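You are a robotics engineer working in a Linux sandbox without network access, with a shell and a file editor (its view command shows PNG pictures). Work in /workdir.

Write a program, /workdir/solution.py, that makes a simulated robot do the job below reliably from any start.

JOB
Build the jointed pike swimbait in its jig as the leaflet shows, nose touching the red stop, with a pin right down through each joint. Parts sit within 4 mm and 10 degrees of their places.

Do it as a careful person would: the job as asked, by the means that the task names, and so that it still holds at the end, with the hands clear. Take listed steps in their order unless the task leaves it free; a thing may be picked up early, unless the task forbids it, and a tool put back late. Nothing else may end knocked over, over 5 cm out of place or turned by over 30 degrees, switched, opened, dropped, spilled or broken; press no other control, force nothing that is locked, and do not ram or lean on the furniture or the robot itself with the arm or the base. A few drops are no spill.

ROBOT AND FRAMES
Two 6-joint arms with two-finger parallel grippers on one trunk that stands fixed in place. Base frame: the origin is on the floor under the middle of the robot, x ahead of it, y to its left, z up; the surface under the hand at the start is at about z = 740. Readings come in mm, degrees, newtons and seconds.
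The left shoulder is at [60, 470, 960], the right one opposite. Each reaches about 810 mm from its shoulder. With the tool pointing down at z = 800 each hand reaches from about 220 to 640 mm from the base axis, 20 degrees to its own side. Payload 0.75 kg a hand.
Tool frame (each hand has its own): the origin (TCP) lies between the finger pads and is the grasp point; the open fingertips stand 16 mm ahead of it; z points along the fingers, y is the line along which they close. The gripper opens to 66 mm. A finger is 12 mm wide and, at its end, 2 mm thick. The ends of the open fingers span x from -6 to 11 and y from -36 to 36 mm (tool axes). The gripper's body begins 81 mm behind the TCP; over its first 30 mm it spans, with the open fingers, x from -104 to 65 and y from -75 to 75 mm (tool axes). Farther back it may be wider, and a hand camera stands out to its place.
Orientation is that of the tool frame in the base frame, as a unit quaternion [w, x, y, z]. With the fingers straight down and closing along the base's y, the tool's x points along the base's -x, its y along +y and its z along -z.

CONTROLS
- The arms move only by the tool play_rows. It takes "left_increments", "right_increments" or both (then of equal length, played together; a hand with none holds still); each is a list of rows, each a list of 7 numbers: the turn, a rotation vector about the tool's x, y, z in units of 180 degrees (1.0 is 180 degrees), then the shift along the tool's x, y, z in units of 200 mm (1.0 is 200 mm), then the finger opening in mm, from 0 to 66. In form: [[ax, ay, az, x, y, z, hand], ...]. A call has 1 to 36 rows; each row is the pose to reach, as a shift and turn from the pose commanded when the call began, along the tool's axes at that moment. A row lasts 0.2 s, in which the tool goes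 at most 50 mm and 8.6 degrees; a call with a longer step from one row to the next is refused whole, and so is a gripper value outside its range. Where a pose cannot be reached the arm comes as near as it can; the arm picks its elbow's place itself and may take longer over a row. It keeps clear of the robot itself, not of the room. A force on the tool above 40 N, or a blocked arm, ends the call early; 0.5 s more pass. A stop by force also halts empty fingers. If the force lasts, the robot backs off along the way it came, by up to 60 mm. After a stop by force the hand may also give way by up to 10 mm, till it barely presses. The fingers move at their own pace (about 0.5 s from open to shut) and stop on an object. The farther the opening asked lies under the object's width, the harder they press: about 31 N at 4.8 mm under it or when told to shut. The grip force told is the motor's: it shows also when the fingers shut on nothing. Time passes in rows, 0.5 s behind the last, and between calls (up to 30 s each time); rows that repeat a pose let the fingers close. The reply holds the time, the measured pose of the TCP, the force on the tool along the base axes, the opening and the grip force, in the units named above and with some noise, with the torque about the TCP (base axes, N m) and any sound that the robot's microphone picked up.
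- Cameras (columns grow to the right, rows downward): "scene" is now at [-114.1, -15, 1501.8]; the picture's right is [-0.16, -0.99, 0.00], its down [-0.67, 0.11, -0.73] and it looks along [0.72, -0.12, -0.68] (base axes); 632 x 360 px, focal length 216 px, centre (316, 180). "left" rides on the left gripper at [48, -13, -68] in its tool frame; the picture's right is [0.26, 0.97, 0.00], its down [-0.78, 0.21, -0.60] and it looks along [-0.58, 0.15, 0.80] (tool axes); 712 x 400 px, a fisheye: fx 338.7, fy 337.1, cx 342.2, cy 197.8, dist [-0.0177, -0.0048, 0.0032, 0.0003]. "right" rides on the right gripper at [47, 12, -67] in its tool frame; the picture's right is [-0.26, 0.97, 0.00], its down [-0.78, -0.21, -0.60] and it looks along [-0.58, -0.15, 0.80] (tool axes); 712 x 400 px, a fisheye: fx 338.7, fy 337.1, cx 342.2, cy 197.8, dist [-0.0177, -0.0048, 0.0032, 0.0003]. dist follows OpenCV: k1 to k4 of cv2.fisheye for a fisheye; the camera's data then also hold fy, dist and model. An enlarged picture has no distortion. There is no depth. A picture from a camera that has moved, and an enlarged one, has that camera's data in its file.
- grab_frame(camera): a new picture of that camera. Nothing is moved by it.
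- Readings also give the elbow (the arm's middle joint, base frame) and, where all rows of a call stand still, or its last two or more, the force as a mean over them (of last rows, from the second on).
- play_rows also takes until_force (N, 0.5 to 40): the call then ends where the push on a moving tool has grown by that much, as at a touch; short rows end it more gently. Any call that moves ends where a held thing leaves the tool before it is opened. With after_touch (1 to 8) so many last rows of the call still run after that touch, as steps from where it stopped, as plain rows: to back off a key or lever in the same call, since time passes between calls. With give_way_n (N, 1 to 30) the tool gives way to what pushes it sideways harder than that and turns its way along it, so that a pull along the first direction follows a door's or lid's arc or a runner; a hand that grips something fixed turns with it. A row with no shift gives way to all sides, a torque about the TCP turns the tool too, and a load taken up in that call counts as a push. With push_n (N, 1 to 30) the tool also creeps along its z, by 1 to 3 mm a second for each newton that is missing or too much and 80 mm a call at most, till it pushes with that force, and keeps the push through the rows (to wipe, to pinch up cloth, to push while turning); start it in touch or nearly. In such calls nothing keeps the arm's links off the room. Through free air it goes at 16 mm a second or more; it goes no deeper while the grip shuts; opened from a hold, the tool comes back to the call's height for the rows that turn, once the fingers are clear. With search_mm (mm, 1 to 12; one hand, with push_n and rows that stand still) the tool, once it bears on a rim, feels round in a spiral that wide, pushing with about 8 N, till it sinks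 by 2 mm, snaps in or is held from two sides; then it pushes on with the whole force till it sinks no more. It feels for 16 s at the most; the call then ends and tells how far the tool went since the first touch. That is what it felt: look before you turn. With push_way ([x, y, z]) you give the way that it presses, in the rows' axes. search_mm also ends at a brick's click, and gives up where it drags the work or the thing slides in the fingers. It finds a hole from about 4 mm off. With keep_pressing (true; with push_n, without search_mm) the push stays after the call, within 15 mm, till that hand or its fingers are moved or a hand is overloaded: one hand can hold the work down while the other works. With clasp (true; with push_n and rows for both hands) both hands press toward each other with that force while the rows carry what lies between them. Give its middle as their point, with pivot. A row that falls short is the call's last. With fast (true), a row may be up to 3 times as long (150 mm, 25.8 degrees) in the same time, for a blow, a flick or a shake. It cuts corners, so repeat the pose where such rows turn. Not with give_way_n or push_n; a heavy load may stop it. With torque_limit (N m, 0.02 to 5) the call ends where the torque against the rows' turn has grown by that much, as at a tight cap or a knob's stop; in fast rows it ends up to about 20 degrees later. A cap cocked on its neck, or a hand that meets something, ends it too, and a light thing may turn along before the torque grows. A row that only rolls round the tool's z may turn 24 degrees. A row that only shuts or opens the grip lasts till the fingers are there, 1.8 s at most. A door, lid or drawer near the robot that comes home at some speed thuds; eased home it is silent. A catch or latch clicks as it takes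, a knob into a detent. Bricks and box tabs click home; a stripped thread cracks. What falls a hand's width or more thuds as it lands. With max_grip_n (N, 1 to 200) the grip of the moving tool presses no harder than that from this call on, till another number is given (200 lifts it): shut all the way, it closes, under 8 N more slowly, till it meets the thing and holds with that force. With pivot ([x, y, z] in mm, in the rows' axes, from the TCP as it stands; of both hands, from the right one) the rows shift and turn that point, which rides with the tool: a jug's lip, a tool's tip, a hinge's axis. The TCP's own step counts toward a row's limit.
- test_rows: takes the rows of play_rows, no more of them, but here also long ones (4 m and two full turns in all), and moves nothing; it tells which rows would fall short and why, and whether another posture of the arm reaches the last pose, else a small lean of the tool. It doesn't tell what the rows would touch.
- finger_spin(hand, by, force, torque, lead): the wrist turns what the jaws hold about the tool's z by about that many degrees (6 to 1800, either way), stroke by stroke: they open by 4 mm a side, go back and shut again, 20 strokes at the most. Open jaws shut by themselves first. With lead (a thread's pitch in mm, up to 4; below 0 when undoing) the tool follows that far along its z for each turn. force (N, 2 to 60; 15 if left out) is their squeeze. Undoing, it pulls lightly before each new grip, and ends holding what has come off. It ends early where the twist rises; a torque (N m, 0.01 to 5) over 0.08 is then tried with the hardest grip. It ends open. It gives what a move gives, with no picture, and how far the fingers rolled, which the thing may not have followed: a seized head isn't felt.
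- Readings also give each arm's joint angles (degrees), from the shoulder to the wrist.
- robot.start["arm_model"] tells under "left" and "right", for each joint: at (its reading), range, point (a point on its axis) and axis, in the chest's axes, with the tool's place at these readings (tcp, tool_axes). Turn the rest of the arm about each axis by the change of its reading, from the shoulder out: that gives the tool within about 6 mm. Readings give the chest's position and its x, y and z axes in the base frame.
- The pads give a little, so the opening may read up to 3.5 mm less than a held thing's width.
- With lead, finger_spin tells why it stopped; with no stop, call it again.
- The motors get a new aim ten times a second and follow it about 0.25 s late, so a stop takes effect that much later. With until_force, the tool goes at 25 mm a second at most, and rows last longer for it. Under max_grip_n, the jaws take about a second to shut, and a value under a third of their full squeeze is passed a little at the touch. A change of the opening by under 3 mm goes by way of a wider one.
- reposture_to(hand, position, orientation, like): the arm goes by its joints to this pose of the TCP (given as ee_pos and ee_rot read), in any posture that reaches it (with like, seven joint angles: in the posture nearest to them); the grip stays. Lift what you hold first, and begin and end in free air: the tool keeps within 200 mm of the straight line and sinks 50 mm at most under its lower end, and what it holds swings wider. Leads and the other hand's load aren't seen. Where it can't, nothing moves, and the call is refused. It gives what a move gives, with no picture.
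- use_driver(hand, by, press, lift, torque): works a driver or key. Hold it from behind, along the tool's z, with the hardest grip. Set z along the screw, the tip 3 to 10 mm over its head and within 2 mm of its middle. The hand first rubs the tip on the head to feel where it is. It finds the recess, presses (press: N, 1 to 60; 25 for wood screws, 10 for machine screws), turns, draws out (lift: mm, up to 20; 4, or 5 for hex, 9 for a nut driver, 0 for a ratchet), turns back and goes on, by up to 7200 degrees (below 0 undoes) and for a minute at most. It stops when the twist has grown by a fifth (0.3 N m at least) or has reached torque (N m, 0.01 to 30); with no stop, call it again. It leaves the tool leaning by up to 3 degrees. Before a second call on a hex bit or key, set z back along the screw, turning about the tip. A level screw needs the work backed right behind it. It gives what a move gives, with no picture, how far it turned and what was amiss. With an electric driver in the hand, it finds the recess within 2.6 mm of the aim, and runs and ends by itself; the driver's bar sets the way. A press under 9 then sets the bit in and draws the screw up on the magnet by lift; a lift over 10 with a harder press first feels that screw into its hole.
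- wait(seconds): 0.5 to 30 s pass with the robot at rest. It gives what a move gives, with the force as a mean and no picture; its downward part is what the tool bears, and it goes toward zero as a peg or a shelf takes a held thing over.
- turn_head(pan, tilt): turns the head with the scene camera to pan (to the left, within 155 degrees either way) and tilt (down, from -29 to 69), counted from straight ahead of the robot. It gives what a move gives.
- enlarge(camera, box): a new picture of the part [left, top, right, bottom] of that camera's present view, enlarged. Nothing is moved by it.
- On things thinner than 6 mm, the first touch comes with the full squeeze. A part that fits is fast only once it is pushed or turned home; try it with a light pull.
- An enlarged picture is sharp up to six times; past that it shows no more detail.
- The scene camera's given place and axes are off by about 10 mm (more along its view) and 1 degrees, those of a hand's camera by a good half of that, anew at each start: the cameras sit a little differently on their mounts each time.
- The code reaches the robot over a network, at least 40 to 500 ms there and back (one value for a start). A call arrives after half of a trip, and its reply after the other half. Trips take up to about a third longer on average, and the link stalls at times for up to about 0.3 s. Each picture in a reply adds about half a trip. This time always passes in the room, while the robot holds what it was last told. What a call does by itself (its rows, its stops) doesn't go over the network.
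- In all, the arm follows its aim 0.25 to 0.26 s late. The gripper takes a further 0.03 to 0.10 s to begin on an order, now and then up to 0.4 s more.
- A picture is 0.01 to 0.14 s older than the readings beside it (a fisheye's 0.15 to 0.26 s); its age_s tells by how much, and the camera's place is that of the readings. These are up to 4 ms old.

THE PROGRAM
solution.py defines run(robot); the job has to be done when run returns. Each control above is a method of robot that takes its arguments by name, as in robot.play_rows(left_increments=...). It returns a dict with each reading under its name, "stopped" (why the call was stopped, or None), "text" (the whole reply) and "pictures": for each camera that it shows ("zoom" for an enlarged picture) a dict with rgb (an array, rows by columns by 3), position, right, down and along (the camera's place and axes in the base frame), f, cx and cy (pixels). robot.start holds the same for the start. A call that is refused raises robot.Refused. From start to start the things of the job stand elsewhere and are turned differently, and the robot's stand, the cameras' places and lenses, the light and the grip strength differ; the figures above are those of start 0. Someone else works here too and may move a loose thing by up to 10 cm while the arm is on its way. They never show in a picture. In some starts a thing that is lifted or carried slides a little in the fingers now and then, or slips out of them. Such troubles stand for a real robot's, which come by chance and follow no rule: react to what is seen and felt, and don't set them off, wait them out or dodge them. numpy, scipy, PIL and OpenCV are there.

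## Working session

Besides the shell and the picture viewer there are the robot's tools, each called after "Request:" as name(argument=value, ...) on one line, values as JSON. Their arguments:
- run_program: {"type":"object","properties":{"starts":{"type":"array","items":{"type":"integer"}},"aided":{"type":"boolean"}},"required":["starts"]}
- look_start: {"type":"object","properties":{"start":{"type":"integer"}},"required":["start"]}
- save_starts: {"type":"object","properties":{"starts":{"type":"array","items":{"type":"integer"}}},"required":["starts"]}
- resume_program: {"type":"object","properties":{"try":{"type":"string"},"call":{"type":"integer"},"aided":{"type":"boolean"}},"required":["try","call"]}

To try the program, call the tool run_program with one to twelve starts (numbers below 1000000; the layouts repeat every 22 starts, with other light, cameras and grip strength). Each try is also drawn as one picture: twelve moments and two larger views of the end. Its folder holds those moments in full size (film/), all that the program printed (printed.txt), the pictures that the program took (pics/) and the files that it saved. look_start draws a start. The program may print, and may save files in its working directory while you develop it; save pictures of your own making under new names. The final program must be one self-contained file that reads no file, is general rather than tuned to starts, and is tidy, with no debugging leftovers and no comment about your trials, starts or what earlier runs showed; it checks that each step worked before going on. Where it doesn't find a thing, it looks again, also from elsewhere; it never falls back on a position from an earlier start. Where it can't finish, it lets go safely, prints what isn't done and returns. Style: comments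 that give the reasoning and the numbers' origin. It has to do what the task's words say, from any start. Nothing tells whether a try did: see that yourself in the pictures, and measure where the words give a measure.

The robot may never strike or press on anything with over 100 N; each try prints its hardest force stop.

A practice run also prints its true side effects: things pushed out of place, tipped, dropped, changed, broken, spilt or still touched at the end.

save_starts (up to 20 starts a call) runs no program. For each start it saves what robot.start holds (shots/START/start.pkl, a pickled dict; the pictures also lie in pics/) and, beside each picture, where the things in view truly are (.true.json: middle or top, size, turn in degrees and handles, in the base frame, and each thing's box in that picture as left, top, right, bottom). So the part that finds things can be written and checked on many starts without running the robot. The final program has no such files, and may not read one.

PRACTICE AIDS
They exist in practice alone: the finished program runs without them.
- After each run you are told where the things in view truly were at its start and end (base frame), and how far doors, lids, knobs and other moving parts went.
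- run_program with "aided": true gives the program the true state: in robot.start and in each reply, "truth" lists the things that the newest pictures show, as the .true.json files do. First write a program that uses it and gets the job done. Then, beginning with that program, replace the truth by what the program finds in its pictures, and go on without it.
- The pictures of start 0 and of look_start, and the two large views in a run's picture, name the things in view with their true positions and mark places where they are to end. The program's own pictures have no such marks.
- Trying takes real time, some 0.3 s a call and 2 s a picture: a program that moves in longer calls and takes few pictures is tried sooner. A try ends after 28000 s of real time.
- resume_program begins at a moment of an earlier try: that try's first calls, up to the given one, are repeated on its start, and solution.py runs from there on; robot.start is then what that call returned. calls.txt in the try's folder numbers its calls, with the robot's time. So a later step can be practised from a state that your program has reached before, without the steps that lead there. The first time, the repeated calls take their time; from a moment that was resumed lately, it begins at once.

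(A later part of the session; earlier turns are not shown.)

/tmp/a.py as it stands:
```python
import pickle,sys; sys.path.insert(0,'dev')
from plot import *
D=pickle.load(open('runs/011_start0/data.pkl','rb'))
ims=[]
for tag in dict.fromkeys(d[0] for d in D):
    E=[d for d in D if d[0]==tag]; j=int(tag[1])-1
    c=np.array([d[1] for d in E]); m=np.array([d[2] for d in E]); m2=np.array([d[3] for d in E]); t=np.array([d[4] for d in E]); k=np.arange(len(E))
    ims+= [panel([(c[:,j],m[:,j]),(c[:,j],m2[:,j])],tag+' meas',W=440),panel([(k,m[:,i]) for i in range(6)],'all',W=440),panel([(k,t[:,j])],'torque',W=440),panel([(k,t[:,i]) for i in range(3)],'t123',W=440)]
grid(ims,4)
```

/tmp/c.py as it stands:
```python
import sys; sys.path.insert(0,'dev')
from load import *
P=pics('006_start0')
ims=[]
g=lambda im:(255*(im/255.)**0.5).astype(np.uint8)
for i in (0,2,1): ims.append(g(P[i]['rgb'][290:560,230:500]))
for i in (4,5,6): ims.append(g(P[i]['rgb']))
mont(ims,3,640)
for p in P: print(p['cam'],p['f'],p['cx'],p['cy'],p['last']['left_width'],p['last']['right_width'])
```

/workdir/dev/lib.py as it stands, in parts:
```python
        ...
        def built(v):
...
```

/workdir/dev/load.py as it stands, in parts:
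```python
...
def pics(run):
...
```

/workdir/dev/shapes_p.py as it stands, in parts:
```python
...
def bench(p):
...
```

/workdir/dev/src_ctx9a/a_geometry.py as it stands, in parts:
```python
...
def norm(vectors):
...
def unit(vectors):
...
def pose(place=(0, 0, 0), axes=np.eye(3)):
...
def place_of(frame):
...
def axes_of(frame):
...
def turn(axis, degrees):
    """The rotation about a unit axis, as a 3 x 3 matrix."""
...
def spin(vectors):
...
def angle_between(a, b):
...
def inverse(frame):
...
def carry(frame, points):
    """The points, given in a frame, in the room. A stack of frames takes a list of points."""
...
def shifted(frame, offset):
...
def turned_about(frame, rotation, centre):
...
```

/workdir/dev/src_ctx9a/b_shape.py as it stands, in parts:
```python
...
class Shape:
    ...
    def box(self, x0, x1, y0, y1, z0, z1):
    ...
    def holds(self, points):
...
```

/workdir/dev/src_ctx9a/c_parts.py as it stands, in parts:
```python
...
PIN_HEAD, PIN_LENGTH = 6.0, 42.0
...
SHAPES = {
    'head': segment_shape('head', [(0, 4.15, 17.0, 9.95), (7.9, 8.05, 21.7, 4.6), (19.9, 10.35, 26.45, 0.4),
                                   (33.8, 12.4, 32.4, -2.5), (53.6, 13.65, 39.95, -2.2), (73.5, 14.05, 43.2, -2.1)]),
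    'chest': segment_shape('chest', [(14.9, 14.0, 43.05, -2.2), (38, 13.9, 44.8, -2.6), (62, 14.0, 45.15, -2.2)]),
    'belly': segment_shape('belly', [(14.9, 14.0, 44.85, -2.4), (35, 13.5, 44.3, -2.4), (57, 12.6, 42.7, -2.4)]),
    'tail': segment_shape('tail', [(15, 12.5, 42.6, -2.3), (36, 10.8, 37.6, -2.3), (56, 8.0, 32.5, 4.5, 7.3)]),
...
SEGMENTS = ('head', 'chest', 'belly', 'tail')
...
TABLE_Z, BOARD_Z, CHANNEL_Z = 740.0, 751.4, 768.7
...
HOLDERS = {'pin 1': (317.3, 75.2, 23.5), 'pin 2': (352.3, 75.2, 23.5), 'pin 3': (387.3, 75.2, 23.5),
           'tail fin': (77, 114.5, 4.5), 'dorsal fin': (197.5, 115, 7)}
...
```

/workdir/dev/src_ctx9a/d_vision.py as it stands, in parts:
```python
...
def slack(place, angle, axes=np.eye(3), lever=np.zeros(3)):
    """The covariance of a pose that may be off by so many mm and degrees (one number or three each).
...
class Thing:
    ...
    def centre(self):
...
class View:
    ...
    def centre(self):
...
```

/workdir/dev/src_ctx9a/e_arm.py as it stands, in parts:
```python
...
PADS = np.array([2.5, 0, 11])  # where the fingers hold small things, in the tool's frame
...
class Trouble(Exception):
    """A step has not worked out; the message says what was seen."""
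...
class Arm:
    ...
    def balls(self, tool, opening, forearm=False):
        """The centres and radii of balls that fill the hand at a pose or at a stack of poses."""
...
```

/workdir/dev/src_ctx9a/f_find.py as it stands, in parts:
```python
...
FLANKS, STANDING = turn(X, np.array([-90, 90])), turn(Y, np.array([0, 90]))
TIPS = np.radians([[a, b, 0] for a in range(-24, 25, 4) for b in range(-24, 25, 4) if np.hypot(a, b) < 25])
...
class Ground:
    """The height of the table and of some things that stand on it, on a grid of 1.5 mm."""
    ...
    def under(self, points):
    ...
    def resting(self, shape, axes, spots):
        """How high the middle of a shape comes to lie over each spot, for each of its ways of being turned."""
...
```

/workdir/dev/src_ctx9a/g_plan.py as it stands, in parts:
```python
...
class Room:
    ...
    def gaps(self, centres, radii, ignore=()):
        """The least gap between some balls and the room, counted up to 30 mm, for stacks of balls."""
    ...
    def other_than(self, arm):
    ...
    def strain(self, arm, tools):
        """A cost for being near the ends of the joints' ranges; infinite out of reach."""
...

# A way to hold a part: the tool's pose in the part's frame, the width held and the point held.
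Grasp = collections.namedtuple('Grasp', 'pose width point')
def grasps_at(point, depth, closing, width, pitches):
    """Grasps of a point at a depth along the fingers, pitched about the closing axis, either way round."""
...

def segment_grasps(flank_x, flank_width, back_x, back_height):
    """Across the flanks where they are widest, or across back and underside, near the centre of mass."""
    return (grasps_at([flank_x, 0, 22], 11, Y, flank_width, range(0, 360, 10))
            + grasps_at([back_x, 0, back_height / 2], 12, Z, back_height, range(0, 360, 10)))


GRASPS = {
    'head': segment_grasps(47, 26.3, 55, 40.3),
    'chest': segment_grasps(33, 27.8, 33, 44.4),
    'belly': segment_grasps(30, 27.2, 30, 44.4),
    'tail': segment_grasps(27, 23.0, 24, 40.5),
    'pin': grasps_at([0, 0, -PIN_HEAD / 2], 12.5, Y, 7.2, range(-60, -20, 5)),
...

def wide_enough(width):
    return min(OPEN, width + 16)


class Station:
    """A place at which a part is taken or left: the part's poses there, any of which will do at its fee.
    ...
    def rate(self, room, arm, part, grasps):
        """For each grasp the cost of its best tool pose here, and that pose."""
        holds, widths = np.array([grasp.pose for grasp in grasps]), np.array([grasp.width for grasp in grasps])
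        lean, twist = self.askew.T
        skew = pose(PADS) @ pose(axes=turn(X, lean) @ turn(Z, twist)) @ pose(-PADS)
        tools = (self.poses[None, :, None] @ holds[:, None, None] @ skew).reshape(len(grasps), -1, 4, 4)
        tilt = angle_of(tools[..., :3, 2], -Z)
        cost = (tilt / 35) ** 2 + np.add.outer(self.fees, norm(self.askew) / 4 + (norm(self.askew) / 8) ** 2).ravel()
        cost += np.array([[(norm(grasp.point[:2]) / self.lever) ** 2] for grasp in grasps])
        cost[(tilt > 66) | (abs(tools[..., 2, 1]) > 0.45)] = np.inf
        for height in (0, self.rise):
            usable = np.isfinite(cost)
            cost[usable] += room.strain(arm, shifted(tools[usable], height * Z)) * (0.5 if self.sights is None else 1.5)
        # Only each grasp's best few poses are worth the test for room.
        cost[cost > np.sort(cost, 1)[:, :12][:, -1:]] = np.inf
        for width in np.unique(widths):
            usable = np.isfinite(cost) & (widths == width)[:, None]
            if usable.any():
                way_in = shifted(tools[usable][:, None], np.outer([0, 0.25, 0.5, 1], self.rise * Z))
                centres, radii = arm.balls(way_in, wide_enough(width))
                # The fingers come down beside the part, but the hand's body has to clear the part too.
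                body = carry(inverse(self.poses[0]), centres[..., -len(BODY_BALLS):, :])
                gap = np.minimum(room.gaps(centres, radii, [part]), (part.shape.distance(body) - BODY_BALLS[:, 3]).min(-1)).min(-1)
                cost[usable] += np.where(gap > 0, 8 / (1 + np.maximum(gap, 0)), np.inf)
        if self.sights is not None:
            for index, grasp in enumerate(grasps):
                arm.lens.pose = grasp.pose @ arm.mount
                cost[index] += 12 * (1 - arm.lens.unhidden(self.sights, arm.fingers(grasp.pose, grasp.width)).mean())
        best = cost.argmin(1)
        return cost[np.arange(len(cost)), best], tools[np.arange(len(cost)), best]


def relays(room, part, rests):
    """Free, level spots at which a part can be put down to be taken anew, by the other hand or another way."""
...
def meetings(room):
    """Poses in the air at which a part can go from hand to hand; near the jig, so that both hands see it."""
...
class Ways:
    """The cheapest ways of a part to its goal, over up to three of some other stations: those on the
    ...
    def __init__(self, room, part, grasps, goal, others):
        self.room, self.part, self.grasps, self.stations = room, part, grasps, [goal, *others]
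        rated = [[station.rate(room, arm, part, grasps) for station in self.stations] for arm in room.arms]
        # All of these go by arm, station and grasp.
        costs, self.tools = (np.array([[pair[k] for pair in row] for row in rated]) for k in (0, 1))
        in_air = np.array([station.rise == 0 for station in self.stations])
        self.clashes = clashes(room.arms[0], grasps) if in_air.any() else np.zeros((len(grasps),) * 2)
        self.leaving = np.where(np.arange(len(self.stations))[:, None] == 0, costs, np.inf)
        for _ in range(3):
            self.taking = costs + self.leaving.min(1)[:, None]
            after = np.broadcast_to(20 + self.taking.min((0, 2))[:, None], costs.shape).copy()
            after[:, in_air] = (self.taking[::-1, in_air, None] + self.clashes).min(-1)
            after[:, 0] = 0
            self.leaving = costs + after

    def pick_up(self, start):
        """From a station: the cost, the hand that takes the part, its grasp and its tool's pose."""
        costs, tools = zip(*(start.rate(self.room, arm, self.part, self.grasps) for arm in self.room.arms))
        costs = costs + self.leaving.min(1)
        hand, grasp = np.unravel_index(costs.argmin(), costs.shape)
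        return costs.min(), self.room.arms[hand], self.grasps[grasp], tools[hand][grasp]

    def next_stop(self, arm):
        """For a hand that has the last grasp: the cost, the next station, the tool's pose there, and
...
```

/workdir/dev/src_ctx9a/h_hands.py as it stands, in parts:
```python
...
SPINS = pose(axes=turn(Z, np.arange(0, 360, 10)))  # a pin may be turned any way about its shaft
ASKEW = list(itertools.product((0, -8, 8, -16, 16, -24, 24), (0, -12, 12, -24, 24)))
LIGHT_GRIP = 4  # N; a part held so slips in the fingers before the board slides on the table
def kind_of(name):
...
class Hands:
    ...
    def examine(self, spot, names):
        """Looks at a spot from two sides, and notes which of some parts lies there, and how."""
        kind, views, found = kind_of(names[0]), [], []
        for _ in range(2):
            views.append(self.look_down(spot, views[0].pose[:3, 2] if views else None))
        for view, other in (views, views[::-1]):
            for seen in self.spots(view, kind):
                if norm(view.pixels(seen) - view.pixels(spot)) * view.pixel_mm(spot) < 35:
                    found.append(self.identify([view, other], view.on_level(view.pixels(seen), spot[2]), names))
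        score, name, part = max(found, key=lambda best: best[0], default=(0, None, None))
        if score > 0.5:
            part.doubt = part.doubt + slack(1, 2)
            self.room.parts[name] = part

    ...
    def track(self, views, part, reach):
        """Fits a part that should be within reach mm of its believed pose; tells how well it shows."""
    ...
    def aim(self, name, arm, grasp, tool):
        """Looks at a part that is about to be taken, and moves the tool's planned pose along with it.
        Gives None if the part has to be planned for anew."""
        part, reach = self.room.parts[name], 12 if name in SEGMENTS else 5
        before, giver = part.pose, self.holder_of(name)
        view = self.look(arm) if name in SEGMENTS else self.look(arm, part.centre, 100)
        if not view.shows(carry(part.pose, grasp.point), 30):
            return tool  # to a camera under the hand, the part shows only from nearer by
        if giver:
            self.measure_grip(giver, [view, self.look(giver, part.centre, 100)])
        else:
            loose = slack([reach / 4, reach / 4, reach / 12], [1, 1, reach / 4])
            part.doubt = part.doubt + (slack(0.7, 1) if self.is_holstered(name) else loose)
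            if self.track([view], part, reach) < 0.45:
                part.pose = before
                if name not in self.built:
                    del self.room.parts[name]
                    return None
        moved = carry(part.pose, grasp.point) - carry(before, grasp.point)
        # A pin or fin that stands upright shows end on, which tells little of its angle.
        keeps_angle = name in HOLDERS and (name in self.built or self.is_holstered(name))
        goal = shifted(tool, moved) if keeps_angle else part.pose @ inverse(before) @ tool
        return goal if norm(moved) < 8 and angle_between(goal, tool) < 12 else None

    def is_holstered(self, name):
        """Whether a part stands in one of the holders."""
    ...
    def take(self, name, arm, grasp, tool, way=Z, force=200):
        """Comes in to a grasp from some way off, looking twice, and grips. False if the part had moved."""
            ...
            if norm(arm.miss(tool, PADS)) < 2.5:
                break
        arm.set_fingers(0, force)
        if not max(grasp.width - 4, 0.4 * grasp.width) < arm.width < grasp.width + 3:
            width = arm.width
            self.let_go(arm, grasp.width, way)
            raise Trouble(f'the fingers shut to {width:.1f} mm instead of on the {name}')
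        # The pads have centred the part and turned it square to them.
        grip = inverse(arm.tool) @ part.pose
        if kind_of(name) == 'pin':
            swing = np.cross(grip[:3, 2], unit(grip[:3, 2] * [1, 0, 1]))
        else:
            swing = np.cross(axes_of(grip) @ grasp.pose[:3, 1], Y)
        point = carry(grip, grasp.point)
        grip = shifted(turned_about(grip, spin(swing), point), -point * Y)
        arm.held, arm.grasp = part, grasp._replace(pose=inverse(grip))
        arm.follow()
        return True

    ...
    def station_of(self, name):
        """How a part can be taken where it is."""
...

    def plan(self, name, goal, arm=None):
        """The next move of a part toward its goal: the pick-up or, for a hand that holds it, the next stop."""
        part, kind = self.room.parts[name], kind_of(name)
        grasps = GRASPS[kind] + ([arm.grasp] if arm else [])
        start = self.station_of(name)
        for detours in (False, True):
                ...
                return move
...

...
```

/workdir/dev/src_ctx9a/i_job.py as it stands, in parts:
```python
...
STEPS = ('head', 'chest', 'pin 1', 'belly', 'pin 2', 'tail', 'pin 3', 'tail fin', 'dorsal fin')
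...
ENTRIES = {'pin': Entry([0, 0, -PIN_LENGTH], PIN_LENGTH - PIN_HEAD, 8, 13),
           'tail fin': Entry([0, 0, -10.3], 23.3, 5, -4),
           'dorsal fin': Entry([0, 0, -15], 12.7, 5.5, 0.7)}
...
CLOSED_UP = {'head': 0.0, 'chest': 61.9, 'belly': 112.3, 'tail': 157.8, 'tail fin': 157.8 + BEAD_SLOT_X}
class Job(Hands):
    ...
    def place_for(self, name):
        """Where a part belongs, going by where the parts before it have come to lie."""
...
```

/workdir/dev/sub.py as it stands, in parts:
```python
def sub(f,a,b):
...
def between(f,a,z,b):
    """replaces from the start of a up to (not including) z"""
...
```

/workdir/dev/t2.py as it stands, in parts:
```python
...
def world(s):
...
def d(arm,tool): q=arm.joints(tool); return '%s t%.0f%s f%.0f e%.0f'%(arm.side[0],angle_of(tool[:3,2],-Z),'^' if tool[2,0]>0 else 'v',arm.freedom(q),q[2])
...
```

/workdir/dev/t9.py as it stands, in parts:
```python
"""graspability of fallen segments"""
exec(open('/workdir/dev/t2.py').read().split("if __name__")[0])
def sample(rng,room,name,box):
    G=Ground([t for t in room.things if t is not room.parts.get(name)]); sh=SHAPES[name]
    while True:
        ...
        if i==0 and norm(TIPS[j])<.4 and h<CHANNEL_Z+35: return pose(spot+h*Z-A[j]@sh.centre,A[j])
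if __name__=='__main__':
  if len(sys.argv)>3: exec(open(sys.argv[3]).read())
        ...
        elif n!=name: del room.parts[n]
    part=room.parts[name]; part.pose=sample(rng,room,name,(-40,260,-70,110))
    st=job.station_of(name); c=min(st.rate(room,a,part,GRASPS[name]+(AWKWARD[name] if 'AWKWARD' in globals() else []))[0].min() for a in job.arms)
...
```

```bash
cd /workdir && sed -i 's/(-40,260,-70,110)/BOX/; s/^def sample/BOX=(-40,260,-70,110)\ndef sample/' dev/t9.py && echo "BOX=(0,240,45,105)" > /tmp/a.py && python3 dev/t9.py 1 80 /tmp/a.py | tail -1
cat > /tmp/b.py <<'EOF'
BOX=(0,240,45,105)
def spare(name):
    sh=SHAPES[name]; G=[]
    for x in np.arange(5 if name!='head' else 16,sh.high[0]-2,9):
        near=sh.surface[abs(sh.surface[:,0]-x)<3]; lo,hi=near.min(0),near.max(0); p=(lo+hi)/2*[0,0,1]+[x,0,0]
        for depth in DEPTHS:
          G+=grasps_at(p,depth,Y,hi[1]-lo[1],range(0,360,15))+grasps_at(p,depth,Z,hi[2]-lo[2],range(0,360,15))
    return G
DEPTHS=(13,)
AWKWARD={n:spare(n) for n in SEGMENTS}
EOF
python3 dev/t9.py 1 80 /tmp/b.py | tail -12;  cp /tmp/b.py /tmp/c.py; echo "def wide_enough(w): return min(OPEN,w+9)" >> /tmp/c.py; python3 dev/t9.py 1 80 /tmp/c.py | tail -12
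```

```text
bad 9 of 80 12s
bad 0 of 80 31s
bad 0 of 80 35s
```

```bash
cd /workdir && cat > /tmp/e.py <<'EOF'
exec(open('/workdir/dev/sub.py').read())
between('src/g_plan.py',"# A way to hold a part:","def segment_grasps",'''# A way to hold a part: the tool's pose in the part's frame, the width held, the point held, and
# whether the part can be built in like that.
Grasp = collections.namedtuple('Grasp', 'pose width point serves')


def grasps_at(point, depth, closing, width, pitches, serves=True):
    """Grasps of a point at a depth along the fingers, pitched about the closing axis, either way round."""
    along = Y if closing is Z else -Z
    unpitched = np.array([np.cross(closing, along), closing, along]).T
    axes = [turn(closing, pitch) @ unpitched * [side, side, 1] for side in (1, -1) for pitch in pitches]
    return [Grasp(pose(point - tool @ [PADS[0], 0, depth], tool), width, np.array(point, float), serves) for tool in axes]


''')
sub('src/g_plan.py','''

def wide_enough(width):''','''

def makeshifts(kind):
    """More grasps for a part that has fallen: a segment anywhere along it, a pin or fin with the very tips."""
    if kind == 'pin':
        return [grasp for pitch in range(-120, -50, 5)
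                for grasp in grasps_at([0, 0, -PIN_HEAD / 2], 15, Y, 7.2, [pitch], pitch >= -65)]
    if kind == 'tail fin':
        return grasps_at([14, 0, 0], 15.5, Z, 18, [-14, -7, 0, 7, 14, 166, 173, 180, 187, 194], False)
    if kind == 'dorsal fin':
        return grasps_at([0, 0, -10], 15.5, X, 14.6, [-104, -97, -90, -83, -76, 76, 83, 90, 97, 104], False)
    shape, grasps = SHAPES[kind], []
    for x in np.arange(20 if kind == 'head' else 6, shape.high[0] - 2, 9):
        section = shape.surface[abs(shape.surface[:, 0] - x) < 3]
        point, (_, width, height) = [x, 0, (section.min(0) + section.max(0))[2] / 2], np.ptp(section, axis=0)
        grasps += grasps_at(point, 13, Z, height, range(0, 360, 15), False)
        if shape.holds(np.array([point]) + [3, width / 3, 0]).all():  # not in the gap of the fork
            grasps += grasps_at(point, 13, Y, width, range(0, 360, 15), False)
    return grasps


def wide_enough(width):''')
sub('src/g_plan.py',"""        cost[(tilt > 66) | (abs(tools[..., 2, 1]) > 0.45)] = np.inf
""","""        if self.rise:
            cost[(tilt > 66) | (abs(tools[..., 2, 1]) > 0.45)] = np.inf
""")
sub('src/g_plan.py',"""        in_air = np.array(""","""        costs[:, 0, [not grasp.serves for grasp in grasps]] = np.inf
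        in_air = np.array(""")
between('src/h_hands.py',"    def plan(self, name, goal, arm=None):","    def pick_up(",'''    def detours(self, name, effort):
        """The stations at which a part may stop on its way; the more effort, the more of them."""
        kind, part = kind_of(name), self.room.parts[name]
        if kind in SEGMENTS:
            return relays(self.room, part, [*STANDING, *FLANKS][:2 * effort]) if effort else []
        if kind == 'pin':
            return relays(self.room, part, FLANKS[:1]) if effort == 2 else []
        return meetings(self.room) if effort == 2 or kind == 'tail fin' else []

    def plan(self, name, goal, arm=None):
        """The next move of a part toward its goal: the pick-up or, for a hand that holds it, the next stop."""
        part, grasps, start = self.room.parts[name], GRASPS[kind_of(name)], self.station_of(name)
        for effort in range(3):
            if effort == 2:
                spares = makeshifts(kind_of(name))
                costs = np.min([start.rate(self.room, hand, part, spares)[0] for hand in self.arms], 0)
                grasps = grasps + [spares[index] for index in np.argsort(costs)[:60]]
            ways = Ways(self.room, part, grasps + ([arm.grasp] if arm else []), goal, self.detours(name, effort))
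            cost, *move = ways.next_stop(arm) if arm else ways.pick_up(start)
            if cost < (np.inf if effort else 25):  # a relay alone costs 20
                return move
        raise Trouble(f'no hand can bring the {name} to its place')

''')
sub('src/h_hands.py',"if self.track([view], part, reach) < 0.45:","if self.track([view], part, reach) < 0.35:")
sub('src/h_hands.py',"""        if score > 0.5:
            part.doubt = part.doubt + slack(1, 2)""","""        if score > 0.38:  # the jig glares from above, and a pale underside shows no edge against it
            part.doubt = part.doubt + slack(1, 2)""")
EOF
python3 /tmp/e.py && cat > dev/t10.py <<'EOF'
"""plans for fallen parts: t10.py seed N name x0 x1 y0 y1"""
exec(open('/workdir/dev/t9.py').read().split("if __name__")[0])
def goal_of(job,name):
    kind=kind_of(name); final=job.place_for(name)
    if kind in SEGMENTS: return Station(final@pose([7 if name=='head' else 20,0,0]))
    pl=shifted(final,(6 if kind=='pin' else 2)*Z); return Station(pl@SPINS if kind=='pin' else pl,sights=ENTRIES[kind][0]-np.outer([1,6,12],Z),lever=15)
def setup(k,name):
    job=world([0,0,4,8,0][k%5]); room=job.room
    for n in STEPS[:STEPS.index(name)]: room.parts[n].pose=room.bench.pose@pose([CLOSED_UP[n],0,0]) if n in SEGMENTS else job.place_for(n); job.built.append(n)
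    for n in SEGMENTS:
        if n not in job.built and n!=name: del room.parts[n]
    return job,room
def lie(rng,room,name,box):
    if name in SEGMENTS: return sample(rng,room,name,box)
    G=Ground([t for t in room.things if t is not room.parts.get(name)]); sh=room.parts[name].shape
    while True:
        spot=carry(room.bench.pose,[rng.uniform(*box[:2]),rng.uniform(*box[2:]),0])*[1,1,0]
        A=spin(TIPS)@turn(Z,rng.uniform(0,360))@FLANKS[rng.integers(2)]; H=G.resting(sh,A,spot[None])[0]; j=(H+.1*sh.radius*norm(TIPS)).argmin()
        if H[j]-G.under(spot)<4.5 and H[j]<CHANNEL_Z+6: return pose(spot+H[j]*Z-A[j]@sh.centre,A[j])
if __name__=='__main__':
  rng=np.random.default_rng(int(sys.argv[1])); name=sys.argv[3]; box=[*map(float,sys.argv[4:8])]; bad=0
  for k in range(int(sys.argv[2])):
    job,room=setup(k,name); part=room.parts[name]; part.pose=lie(rng,room,name,box); goal=goal_of(job,name); arm=None; t0=time.time()
    o='%s %s %s:'%(k,carry(inverse(room.bench.pose)@part.pose,part.pivot).round().astype(int),part.centre[:2].round().astype(int))
    try:
        for n in range(6):
            if arm is None:
                arm,g,tool=job.plan(name,goal); arm.grasp=g; o+=' take[%s %s]'%(d(arm,tool),g.point.astype(int))
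            st,tool,g=job.plan(name,goal,arm); o+=' to[%s]'%d(arm,tool)
            if st is goal: break
            part.pose=st.poses[0]
            if st.rise==0: arm=room.other_than(arm); arm.grasp=g; o+=' hand[%s %s]'%(d(arm,part.pose@g.pose),g.point.astype(int))
            else: arm=None
    except Trouble as e: o+=' FAIL'; bad+=1
    print(o,'%.0fs'%(time.time()-t0),flush=True)
  print('bad',bad)
EOF
python3 dev/t10.py 1 24 "pin 1" 20 330 -50 100 > /tmp/o1.txt 2>&1 & (python3 dev/t10.py 1 5 "tail fin" 80 260 -60 70; python3 dev/t10.py 1 5 "dorsal fin" 80 260 -60 70)> /tmp/o2.txt 2>&1; wait; cat /tmp/o1.txt /tmp/o2.txt | sed 's/  */ /g; s/\[ /[/g' | cut -c1-170
```

```text
Traceback (most recent call last):
 File "/workdir/dev/t10.py", line 2, in <module>
 exec(open('/workdir/dev/t9.py').read().split("if __name__")[0])
 ~~~~^^^^^^^^^^^^^^^^^^^^^^^^^^^^^^^^^^^^^^^^^^^^^^^^^^^^^^^^^^^
 File "<string>", line 2
 exec(open('/workdir/dev/t2.py').read().split("
 ^
SyntaxError: unterminated string literal (detected at line 2)
Traceback (most recent call last):
 File "/workdir/dev/t10.py", line 2, in <module>
 exec(open('/workdir/dev/t9.py').read().split("if __name__")[0])
 ~~~~^^^^^^^^^^^^^^^^^^^^^^^^^^^^^^^^^^^^^^^^^^^^^^^^^^^^^^^^^^^
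 File "<string>", line 2
 exec(open('/workdir/dev/t2.py').read().split("
 ^
SyntaxError: unterminated string literal (detected at line 2)
Traceback (most recent call last):
 File "/workdir/dev/t10.py", line 2, in <module>
 exec(open('/workdir/dev/t9.py').read().split("if __name__")[0])
 ~~~~^^^^^^^^^^^^^^^^^^^^^^^^^^^^^^^^^^^^^^^^^^^^^^^^^^^^^^^^^^^
 File "<string>", line 2
 exec(open('/workdir/dev/t2.py').read().split("
 ^
SyntaxError: unterminated string literal (detected at line 2)
```

```bash
cd /workdir && sed -i '2s/split("if __name__")/split("\\nif __name__")/' dev/t10.py && (python3 dev/t10.py 1 24 "pin 1" 20 330 -50 100 > /tmp/o1.txt 2>&1 & (python3 dev/t10.py 1 5 "tail fin" 80 260 -60 70; python3 dev/t10.py 1 5 "dorsal fin" 80 260 -60 70)> /tmp/o2.txt 2>&1; wait; cat /tmp/o1.txt /tmp/o2.txt | sed 's/  */ /g; s/\[ /[/g' | cut -c1-170)
```

```text
0 [147 32 3] [517 29]: FAIL 1s
1 [245 31 1] [516 -69]: FAIL 1s
2 [70 95 -15] [580 156]: FAIL 1s
3 [213 67 -15] [552 -88]: FAIL 1s
4 [304 -44 -15] [441 -129]: FAIL 1s
5 [178 63 -15] [548 -3]: FAIL 1s
6 [274 52 -15] [537 -99]: FAIL 1s
7 [269 -21 1] [464 -43]: take[l t40^ f10 e79 [0 0 -3]] to[l t45v f33 e94] 0s
8 [243 75 -15] [560 -118]: take[r t21^ f21 e72 [0 0 -3]] to[r t65v f16 e73] 1s
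9 [218 71 -15] [556 -43]: FAIL 1s
10 [305 74 0] [559 -129]: FAIL 1s
11 [96 65 -15] [550 79]: FAIL 1s
12 [138 59 -15] [544 88]: FAIL 1s
13 [289 45 -15] [530 -163]: FAIL 1s
14 [100 64 -15] [549 76]: FAIL 1s
15 [260 69 -15] [554 -85]: FAIL 1s
16 [304 53 -15] [538 -129]: FAIL 1s
17 [177 68 -15] [553 49]: FAIL 1s
18 [258 29 2] [514 -133]: FAIL 2s
19 [59 60 -15] [545 117]: FAIL 1s
20 [92 76 -15] [561 84]: FAIL 1s
21 [176 -47 -15] [438 -1]: FAIL 1s
22 [108 62 -15] [547 117]: take[l t21^ f4 e39 [0 0 -3]] to[l t65v f31 e105] 1s
23 [85 86 -15] [571 41]: FAIL 1s
bad 21
0 [172 64 -14] [549 3]: FAIL 12s
1 [116 68 -14] [553 59]: FAIL 11s
2 [260 -26 2] [459 -34]: FAIL 10s
3 [97 65 -14] [550 29]: FAIL 9s
4 [250 24 2] [509 -75]: FAIL 8s
bad 5
0 [172 64 -16] [549 3]: FAIL 1s
1 [109 66 -16] [551 67]: take[l t15^ f5 e38 [0 0 -10]] to[l t97^ f17 e94] hand[r t35v f31 e68 [4 0 10]] to[r t35v f21 e64] 1s
2 [245 -55 -16] [430 -20]: FAIL 1s
3 [129 -59 -16] [426 -4]: take[l t2^ f10 e47 [0 0 -10]] to[l t90^ f21 e96] hand[r t30v f28 e62 [4 0 10]] to[r t30v f26 e72] 1s
4 [186 -57 -16] [428 -11]: take[l t4^ f9 e46 [0 0 -10]] to[l t90^ f21 e96] hand[r t35v f31 e68 [4 0 10]] to[r t35v f21 e64] 1s
bad 2
```

```bash
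cd /workdir && cat > /tmp/e.py <<'EOF'
exec(open('/workdir/dev/sub.py').read())
between('src/g_plan.py',"def makeshifts(kind):","    shape, grasps = SHAPES[kind], []",'''def tip_grasps(point, height, closing, width, upright, tilts, serves=False):
    """Grasps of a thin, lying part at a point so high over the ground, which the fingers' corners just clear.
    upright is the pitch at which the fingers stand straight down."""
    depths = 16 + (5.1 * np.sin(np.radians(np.abs(tilts))) - height + 0.5) / np.cos(np.radians(tilts))
    return [grasp for tilt, depth in zip(tilts, depths) for grasp in grasps_at(point, depth, closing, width, [upright + tilt], serves)]


def makeshifts(kind):
    """More grasps for a part that has fallen: a segment anywhere along it, a pin or fin with the very tips."""
    if kind == 'pin':
        return tip_grasps([0, 0, -PIN_HEAD / 2], 3.6, Y, 7.2, -90, [25, 30, 35], True) + [
            grasp for z, height in ((-14, 2.9), (-22, 2.6), (-30, 2.2))
            for grasp in tip_grasps([0, 0, z], height, Y, 3.5, -90, range(-45, 50, 15))]
    if kind == 'tail fin':
        return [grasp for upright in (0, 180) for grasp in tip_grasps([14, 0, 0], 2.8, Z, 18, upright, range(-40, 50, 10))]
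    if kind == 'dorsal fin':
        return [grasp for upright in (-90, 90) for grasp in tip_grasps([0, 0, -9], 1.7, X, 14.6, upright, range(-40, 50, 10))]
''')
sub('src/h_hands.py',"""        if kind_of(name) == 'pin':
            return Station(part.pose @ SPINS)
        if name == 'tail fin':""","""        if name in HOLDERS and not self.is_holstered(name):
            # The fingers turn a light thing as they close on it, a pin by up to 45 degrees.
            yaws = np.arange(-45, 46, 7.5) if kind_of(name) == 'pin' else np.arange(-15, 16, 5)
            lying = part.pose if 'fin' in name else max(part.pose @ FINE_SPINS, key=lambda frame: frame[2, 0])
            return Station(turned_about(lying, turn(Z, yaws), part.centre), (yaws / 15) ** 2)
        if kind_of(name) == 'pin':
            return Station(part.pose @ SPINS)
        if name == 'tail fin':""")
sub('src/h_hands.py',"ASKEW = list","FINE_SPINS = pose(axes=turn(Z, np.arange(0, 360, 1)))\nASKEW = list")
EOF
python3 /tmp/e.py && python3 - <<'EOF'
exec(open('/workdir/dev/base.py').read())
g=makeshifts('pin'); print(g[1].pose, g[0].point)
EOF
```

```text
[[  0.42  -0.     0.91 -14.61]
 [ -0.    -1.     0.     0.  ]
 [  0.91  -0.    -0.42   1.06]
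 [  0.     0.     0.     1.  ]] [ 0.  0. -3.]
```

```bash
cd /workdir && cat > /tmp/e.py <<'EOF'
exec(open('/workdir/dev/sub.py').read())
sub('src/h_hands.py',"FINE_SPINS = pose(axes=turn(Z, np.arange(0, 360, 1)))\n","")
between('src/h_hands.py',"        if name in HOLDERS and not self.is_holstered(name):\n            # The fingers turn","    def detours(",'''        if kind_of(name) == 'pin':
            return Station(part.pose @ SPINS)
        if name in SEGMENTS or not self.is_holstered(name):
            return Station(part.pose, askew=ASKEW)
        if name == 'tail fin':
            return Station(part.pose, lever=3)
        # The dorsal fin's holder is at the edge of the reach. Its slot lets it lean by about 10 degrees,
        # and by more as it rises.
        leans = np.arange(-16, 17, 2)
        return Station(part.pose @ turned_about(np.eye(4), turn(X, leans), -10.6 * Z), (leans / 6) ** 2)

''')
between('src/g_plan.py',"# A way to hold a part:","def segment_grasps",'''# A way to hold a part: the tool's pose in the part's frame, the width held and the point held. A makeshift,
# with which the part can be moved but not built in, has a fee.
Grasp = collections.namedtuple('Grasp', 'pose width point fee')


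def grasps_at(point, depth, closing, width, pitches, fee=0):
    """Grasps of a point at a depth along the fingers, pitched about the closing axis, either way round."""
    along = Y if closing is Z else -Z
    unpitched = np.array([np.cross(closing, along), closing, along]).T
    axes = [turn(closing, pitch) @ unpitched * [side, side, 1] for side in (1, -1) for pitch in pitches]
    return [Grasp(pose(point - tool @ [PADS[0], 0, depth], tool), width, np.array(point, float), fee) for tool in axes]


''')
between('src/g_plan.py',"def tip_grasps(","def wide_enough",'''def tip_grasps(point, height, closing, width, upright, tilts, fee):
    """Grasps of a thin, lying part at a point so high over the ground, which the fingers' corners just clear.
    upright is the pitch at which the fingers stand straight down."""
    depths = 16 + (5.1 * np.sin(np.radians(np.abs(tilts))) - height + 0.5) / np.cos(np.radians(tilts))
    return [grasp for tilt, depth in zip(tilts, depths)
            for grasp in grasps_at(point, depth, closing, width, [upright + tilt], fee)]


def spare_grasps(kind):
    """More grasps for a part that has fallen: a segment anywhere along it, a pin or fin with the very tips."""
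    if kind == 'pin':
        # Closing on the shaft, the fingers turn a pin that lies askew between them.
        return tip_grasps([0, 0, -PIN_HEAD / 2], 3.6, Y, 7.2, -90, [25, 30, 35], 0) + [
            grasp._replace(pose=turned_about(grasp.pose, turn(X, yaw), grasp.point))
            for (z, height), yaw in itertools.product(((-14, 2.9), (-22, 2.6), (-30, 2.2)), range(-45, 50, 15))
            for grasp in tip_grasps([0, 0, z], height, Y, 3.5, -90, range(-45, 50, 15), 1 + (yaw / 25) ** 2)]
    if kind == 'tail fin':
        return [grasp for upright in (0, 180) for grasp in tip_grasps([14, 0, 0], 2.8, Z, 18, upright, range(-40, 50, 10), 1)]
    if kind == 'dorsal fin':
        return [grasp for upright in (-90, 90) for grasp in tip_grasps([0, 0, -9], 1.7, X, 14.6, upright, range(-40, 50, 10), 1)]
    shape, grasps = SHAPES[kind], []
    for x in np.arange(20 if kind == 'head' else 6, shape.high[0] - 2, 9):
        section = shape.surface[abs(shape.surface[:, 0] - x) < 3]
        point, (_, width, height) = [x, 0, (section.min(0) + section.max(0))[2] / 2], np.ptp(section, axis=0)
        fee = 1 + ((x - GRASPS[kind][0].point[0]) / 20) ** 2  # far from the centre of mass it may swing
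        grasps += grasps_at(point, 13, Z, height, range(0, 360, 15), fee)
        if shape.holds(np.array([point]) + [3, width / 3, 0]).all():  # not in the gap of the fork
            grasps += grasps_at(point, 13, Y, width, range(0, 360, 15), fee)
    return grasps


''')
sub('src/g_plan.py',"[not grasp.serves for grasp in grasps]","[grasp.fee > 0 for grasp in grasps]")
sub('src/g_plan.py',"cost += np.array([[(norm(grasp.point[:2]) / self.lever) ** 2] for grasp in grasps])","cost += np.array([[grasp.fee + (norm(grasp.point[:2]) / self.lever) ** 2] for grasp in grasps])")
sub('src/h_hands.py',"makeshifts(kind_of(name))","spare_grasps(kind_of(name))")
EOF
python3 /tmp/e.py; (python3 dev/t10.py 1 24 "pin 1" 20 330 -50 100 > /tmp/o1.txt 2>&1 & (python3 dev/t10.py 1 5 "tail fin" 80 260 -60 70; python3 dev/t10.py 1 5 "dorsal fin" 80 260 -60 70)> /tmp/o2.txt 2>&1; wait; cat /tmp/o1.txt /tmp/o2.txt | sed 's/  */ /g; s/\[ /[/g' | cut -c1-170)
```

```text
0 [147 32 3] [517 29]: FAIL 2s
1 [245 31 1] [516 -69]: FAIL 1s
2 [70 95 -15] [580 156]: FAIL 1s
3 [213 67 -15] [552 -88]: FAIL 2s
4 [304 -44 -15] [441 -129]: FAIL 2s
5 [178 63 -15] [548 -3]: FAIL 2s
6 [274 52 -15] [537 -99]: FAIL 1s
7 [269 -21 1] [464 -43]: take[l t40^ f10 e79 [0 0 -3]] to[l t45v f33 e94] 0s
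8 [243 75 -15] [560 -118]: take[r t21^ f21 e72 [0 0 -3]] to[r t65v f16 e73] 2s
9 [218 71 -15] [556 -43]: FAIL 1s
10 [305 74 0] [559 -129]: FAIL 2s
11 [96 65 -15] [550 79]: FAIL 2s
12 [138 59 -15] [544 88]: FAIL 2s
13 [289 45 -15] [530 -163]: FAIL 2s
14 [100 64 -15] [549 76]: FAIL 2s
15 [260 69 -15] [554 -85]: FAIL 2s
16 [304 53 -15] [538 -129]: FAIL 1s
17 [177 68 -15] [553 49]: FAIL 2s
18 [258 29 2] [514 -133]: FAIL 2s
19 [59 60 -15] [545 117]: FAIL 2s
20 [92 76 -15] [561 84]: FAIL 1s
21 [176 -47 -15] [438 -1]: FAIL 2s
22 [108 62 -15] [547 117]: take[l t21^ f4 e39 [0 0 -3]] to[l t65v f31 e105] 2s
23 [85 86 -15] [571 41]: FAIL 1s
bad 21
0 [172 64 -14] [549 3]: FAIL 11s
1 [116 68 -14] [553 59]: FAIL 11s
2 [260 -26 2] [459 -34]: take[r t41v f14 e61 [14 0 0]] to[r t90v f16 e81] hand[l t30^ f33 e71 [0 0 7]] to[l t30^ f30 e66] hand[r t40^ f30 e72 [24 0 2]] to[r t40^ f18 e66]
3 [97 65 -14] [550 29]: take[l t30^ f5 e43 [14 0 0]] to[l t90v f10 e66] hand[r t30v f12 e36 [45 0 13]] to[r t30v f28 e61] hand[l t90v f12 e72 [14 0 0]] to[l t90v f12 e72]
4 [250 24 2] [509 -75]: FAIL 7s
bad 3
0 [172 64 -16] [549 3]: FAIL 1s
1 [109 66 -16] [551 67]: take[l t20v f7 e44 [0 0 -9]] to[l t110v f9 e88] hand[r t35v f31 e68 [4 0 10]] to[r t35v f21 e64] 1s
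2 [245 -55 -16] [430 -20]: FAIL 1s
3 [129 -59 -16] [426 -4]: take[l t10v f16 e59 [0 0 -9]] to[l t100v f16 e93] hand[r t35v f31 e68 [4 0 10]] to[r t35v f27 e75] 1s
4 [186 -57 -16] [428 -11]: take[l t10v f13 e55 [0 0 -9]] to[l t100v f16 e93] hand[r t35v f31 e68 [4 0 10]] to[r t35v f21 e64] 1s
bad 2
```

```bash
cd /workdir && cat > /tmp/e.py <<'EOF'
exec(open('/workdir/dev/sub.py').read())
sub('src/h_hands.py',"relays(self.room, part, FLANKS[:1]) if effort == 2","relays(self.room, part, STANDING[1:]) if effort == 2")
between('src/h_hands.py',"        grip = inverse(arm.tool) @ part.pose\n        if kind_of","        point = carry(grip, grasp.point)",'''        grip, closing = inverse(arm.tool) @ part.pose, grasp.pose[:3, 1]
        if kind_of(name) == 'pin':
            grip, closing = (grip @ SPINS)[angle_between(grasp.pose @ grip @ SPINS, np.eye(4)).argmin()], np.sign(closing[1]) * Y
        swing = np.cross(axes_of(grip) @ closing, Y)
''')
EOF
python3 /tmp/e.py; python3 dev/t10.py 1 24 "pin 1" 20 330 -50 100 2>&1 | sed 's/  */ /g; s/\[ /[/g' | cut -c1-170
```

```text
0 [147 32 3] [517 29]: FAIL 3s
1 [245 31 1] [516 -69]: FAIL 3s
2 [70 95 -15] [580 156]: take[l t34^ f15 e65 [0 0 -30]] to[l t30^ f39 e119] FAIL 10s
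3 [213 67 -15] [552 -88]: FAIL 3s
4 [304 -44 -15] [441 -129]: FAIL 4s
5 [178 63 -15] [548 -3]: take[r t34^ f4 e43 [0 0 -14]] to[r t30^ f23 e82] take[l t30^ f21 e78 [0 0 -3]] to[l t60v f31 e100] 10s
6 [274 52 -15] [537 -99]: FAIL 3s
7 [269 -21 1] [464 -43]: take[l t40^ f10 e79 [0 0 -3]] to[l t45v f33 e94] 0s
8 [243 75 -15] [560 -118]: take[r t21^ f21 e72 [0 0 -3]] to[r t65v f16 e73] 3s
9 [218 71 -15] [556 -43]: FAIL 3s
10 [305 74 0] [559 -129]: FAIL 3s
11 [96 65 -15] [550 79]: FAIL 3s
12 [138 59 -15] [544 88]: FAIL 3s
13 [289 45 -15] [530 -163]: FAIL 4s
14 [100 64 -15] [549 76]: FAIL 3s
15 [260 69 -15] [554 -85]: FAIL 3s
16 [304 53 -15] [538 -129]: FAIL 3s
17 [177 68 -15] [553 49]: FAIL 3s
18 [258 29 2] [514 -133]: FAIL 4s
19 [59 60 -15] [545 117]: FAIL 3s
20 [92 76 -15] [561 84]: FAIL 3s
21 [176 -47 -15] [438 -1]: FAIL 4s
22 [108 62 -15] [547 117]: take[l t21^ f4 e39 [0 0 -3]] to[l t65v f31 e105] 4s
23 [85 86 -15] [571 41]: FAIL 3s
bad 20
```

```bash
cd /workdir && cat > /tmp/e.py <<'EOF'
exec(open('/workdir/dev/sub.py').read())
sub('src/h_hands.py',"""        if kind_of(name) == 'pin':
            return Station(part.pose @ SPINS)
        if name in SEGMENTS or not self.is_holstered(name):
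            return Station(part.pose, askew=ASKEW)
""","""        if kind_of(name) == 'pin' and abs(part.pose[2, 2]) < 0.7:
            shaft = part.pose[:3, 2]
            level = unit(np.cross(Z, shaft))
            return Station(pose(place_of(part.pose), np.array([np.cross(level, shaft), level, shaft]).T))
        if kind_of(name) == 'pin':
            return Station(part.pose @ SPINS)
        if name in SEGMENTS or not self.is_holstered(name):
            return Station(part.pose, askew=ASKEW)
""")
sub('src/g_plan.py',"np.where(gap > 0, 8 / (1 + np.maximum(gap, 0)), np.inf)","np.where(gap > -0.8, 8 / np.maximum(1 + gap, 0.2), np.inf)")
EOF
python3 /tmp/e.py; python3 dev/t10.py 1 24 "pin 1" 20 330 -50 100 2>&1 | sed 's/  */ /g; s/\[ /[/g' | cut -c1-170
```

```text
0 [147 32 3] [517 29]: FAIL 3s
1 [245 31 1] [516 -69]: FAIL 3s
2 [70 95 -15] [580 156]: FAIL 3s
3 [213 67 -15] [552 -88]: FAIL 3s
4 [304 -44 -15] [441 -129]: FAIL 3s
5 [178 63 -15] [548 -3]: FAIL 3s
6 [274 52 -15] [537 -99]: FAIL 3s
7 [269 -21 1] [464 -43]: take[l t21v f14 e54 [0 0 -3]] to[l t60^ f32 e105] 0s
8 [243 75 -15] [560 -118]: take[r t21^ f20 e71 [0 0 -3]] to[r t65v f16 e73] 4s
9 [218 71 -15] [556 -43]: FAIL 3s
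10 [305 74 0] [559 -129]: FAIL 3s
11 [96 65 -15] [550 79]: FAIL 3s
12 [138 59 -15] [544 88]: FAIL 3s
13 [289 45 -15] [530 -163]: FAIL 3s
14 [100 64 -15] [549 76]: FAIL 3s
15 [260 69 -15] [554 -85]: take[r t21v f15 e60 [0 0 -3]] to[r t65^ f13 e67] 3s
16 [304 53 -15] [538 -129]: FAIL 3s
17 [177 68 -15] [553 49]: FAIL 3s
18 [258 29 2] [514 -133]: FAIL 3s
19 [59 60 -15] [545 117]: FAIL 3s
20 [92 76 -15] [561 84]: FAIL 3s
21 [176 -47 -15] [438 -1]: FAIL 3s
22 [108 62 -15] [547 117]: take[l t26^ f6 e43 [0 0 -3]] to[l t60v f33 e105] 3s
23 [85 86 -15] [571 41]: FAIL 3s
bad 20
```

```bash
cd /workdir && cat > /tmp/d.py <<'EOF'
exec(open('/workdir/dev/t10.py').read().split("\nif __name__")[0])
rng=np.random.default_rng(1); name='pin 1'
for k in range(24):
    job,room=setup(k,name); part=room.parts[name]; part.pose=lie(rng,room,name,(20,330,-50,100)); st=job.station_of(name); G=spare_grasps('pin')
    tools=st.poses[0]@np.array([g.pose for g in G]); o=''
    for arm in job.arms:
        ok=np.isfinite(room.strain(arm,tools))&np.isfinite(room.strain(arm,shifted(tools,52*Z)))
        gap=room.gaps(*arm.balls(tools,19.5),[part])
        o+=' %s reach %d gap %.1f rate %.1f'%(arm.side[0],ok.sum(),gap[ok].max() if ok.any() else -99,st.rate(room,arm,part,G)[0].min())
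    print(k,carry(inverse(room.bench.pose)@part.pose,part.pivot).round(1),(inverse(room.bench.pose)@part.pose)[:3,2],o)
EOF
python3 /tmp/d.py | sed 's/  */ /g; s/\[ /[/g'
```

```text
0 [146.9 32.4 2.5] [0.98 0.17 0.07] l reach 86 gap -3.4 rate inf r reach 31 gap -3.6 rate inf
1 [244.7 31.2 1.3] [-0.17 0.99 0. ] l reach 12 gap -0.6 rate 30.7 r reach 106 gap -0.0 rate 15.8
2 [69.8 95.5 -14.8] [0.99 0.1 0.07] l reach 117 gap 0.2 rate 10.3 r reach 0 gap -99.0 rate inf
3 [213.3 66.5 -14.5] [0.76 0.65 0.05] l reach 2 gap -9.5 rate inf r reach 65 gap 1.0 rate 11.3
4 [304.4 -44.1 -14.8] [-0.98 -0.18 0.07] l reach 21 gap 0.9 rate 10.9 r reach 264 gap 1.2 rate 6.5
5 [178.4 63. -14.6] [0.6 0.8 0.06] l reach 58 gap 0.2 rate 17.8 r reach 9 gap 0.4 rate 20.6
6 [274.1 52.5 -14.8] [0.23 -0.97 0.07] l reach 0 gap -99.0 rate inf r reach 112 gap 0.9 rate 7.3
7 [268.7 -21.3 1.4] [-0.87 -0.47 0.16] l reach 68 gap 2.0 rate 6.5 r reach 184 gap 6.0 rate 6.6
8 [243.2 75.3 -14.8] [0.2 -0.98 0.07] l reach 0 gap -99.0 rate inf r reach 108 gap 1.2 rate 5.5
9 [218.2 70.8 -14.8] [-0.97 0.23 0.07] l reach 8 gap -1.6 rate inf r reach 64 gap 0.6 rate 9.8
10 [304.9 74. 0.1] [-0.75 0.66 0. ] l reach 0 gap -99.0 rate inf r reach 120 gap -0.1 rate 12.4
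11 [96.1 65.3 -14.8] [0.24 0.97 0.07] l reach 107 gap 0.5 rate 9.3 r reach 0 gap -99.0 rate inf
12 [137.9 58.8 -14.9] [0.57 0.82 0.07] l reach 130 gap 0.3 rate 10.0 r reach 0 gap -99.0 rate inf
13 [288.9 44.8 -14.7] [-0.37 0.93 0.06] l reach 0 gap -99.0 rate inf r reach 175 gap 0.8 rate 8.8
14 [99.9 64.5 -14.8] [-0.32 -0.94 0.07] l reach 93 gap 1.0 rate 7.7 r reach 0 gap -99.0 rate inf
15 [260.1 68.7 -14.8] [0.06 -1. 0.07] l reach 0 gap -99.0 rate inf r reach 81 gap 1.2 rate 6.9
16 [304.5 53.4 -14.8] [-1. -0. 0.07] l reach 0 gap -99.0 rate inf r reach 177 gap 0.7 rate 13.0
17 [176.9 67.8 -14.8] [0.28 -0.96 0.07] l reach 43 gap 1.0 rate 9.3 r reach 12 gap 0.3 rate 15.9
18 [258.3 28.8 2.1] [-0.59 -0.8 0.1 ] l reach 0 gap -99.0 rate inf r reach 198 gap 0.9 rate 7.3
19 [58.6 60. -14.7] [0.38 0.92 0.06] l reach 153 gap 0.6 rate 8.4 r reach 0 gap -99.0 rate inf
20 [91.9 76.2 -15. ] [0.76 -0.64 0.07] l reach 42 gap 0.5 rate 12.5 r reach 0 gap -99.0 rate inf
21 [176.2 -47.5 -14.8] [-1. 0.04 0.07] l reach 97 gap 0.4 rate 13.3 r reach 146 gap 0.2 rate 13.7
22 [108.5 62.2 -14.7] [-0.93 0.35 0.07] l reach 103 gap 1.2 rate 8.0 r reach 0 gap -99.0 rate inf
23 [84.9 85.8 -14.8] [0.99 0.11 0.07] l reach 38 gap 0.3 rate 11.7 r reach 7 gap -1.0 rate inf
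```

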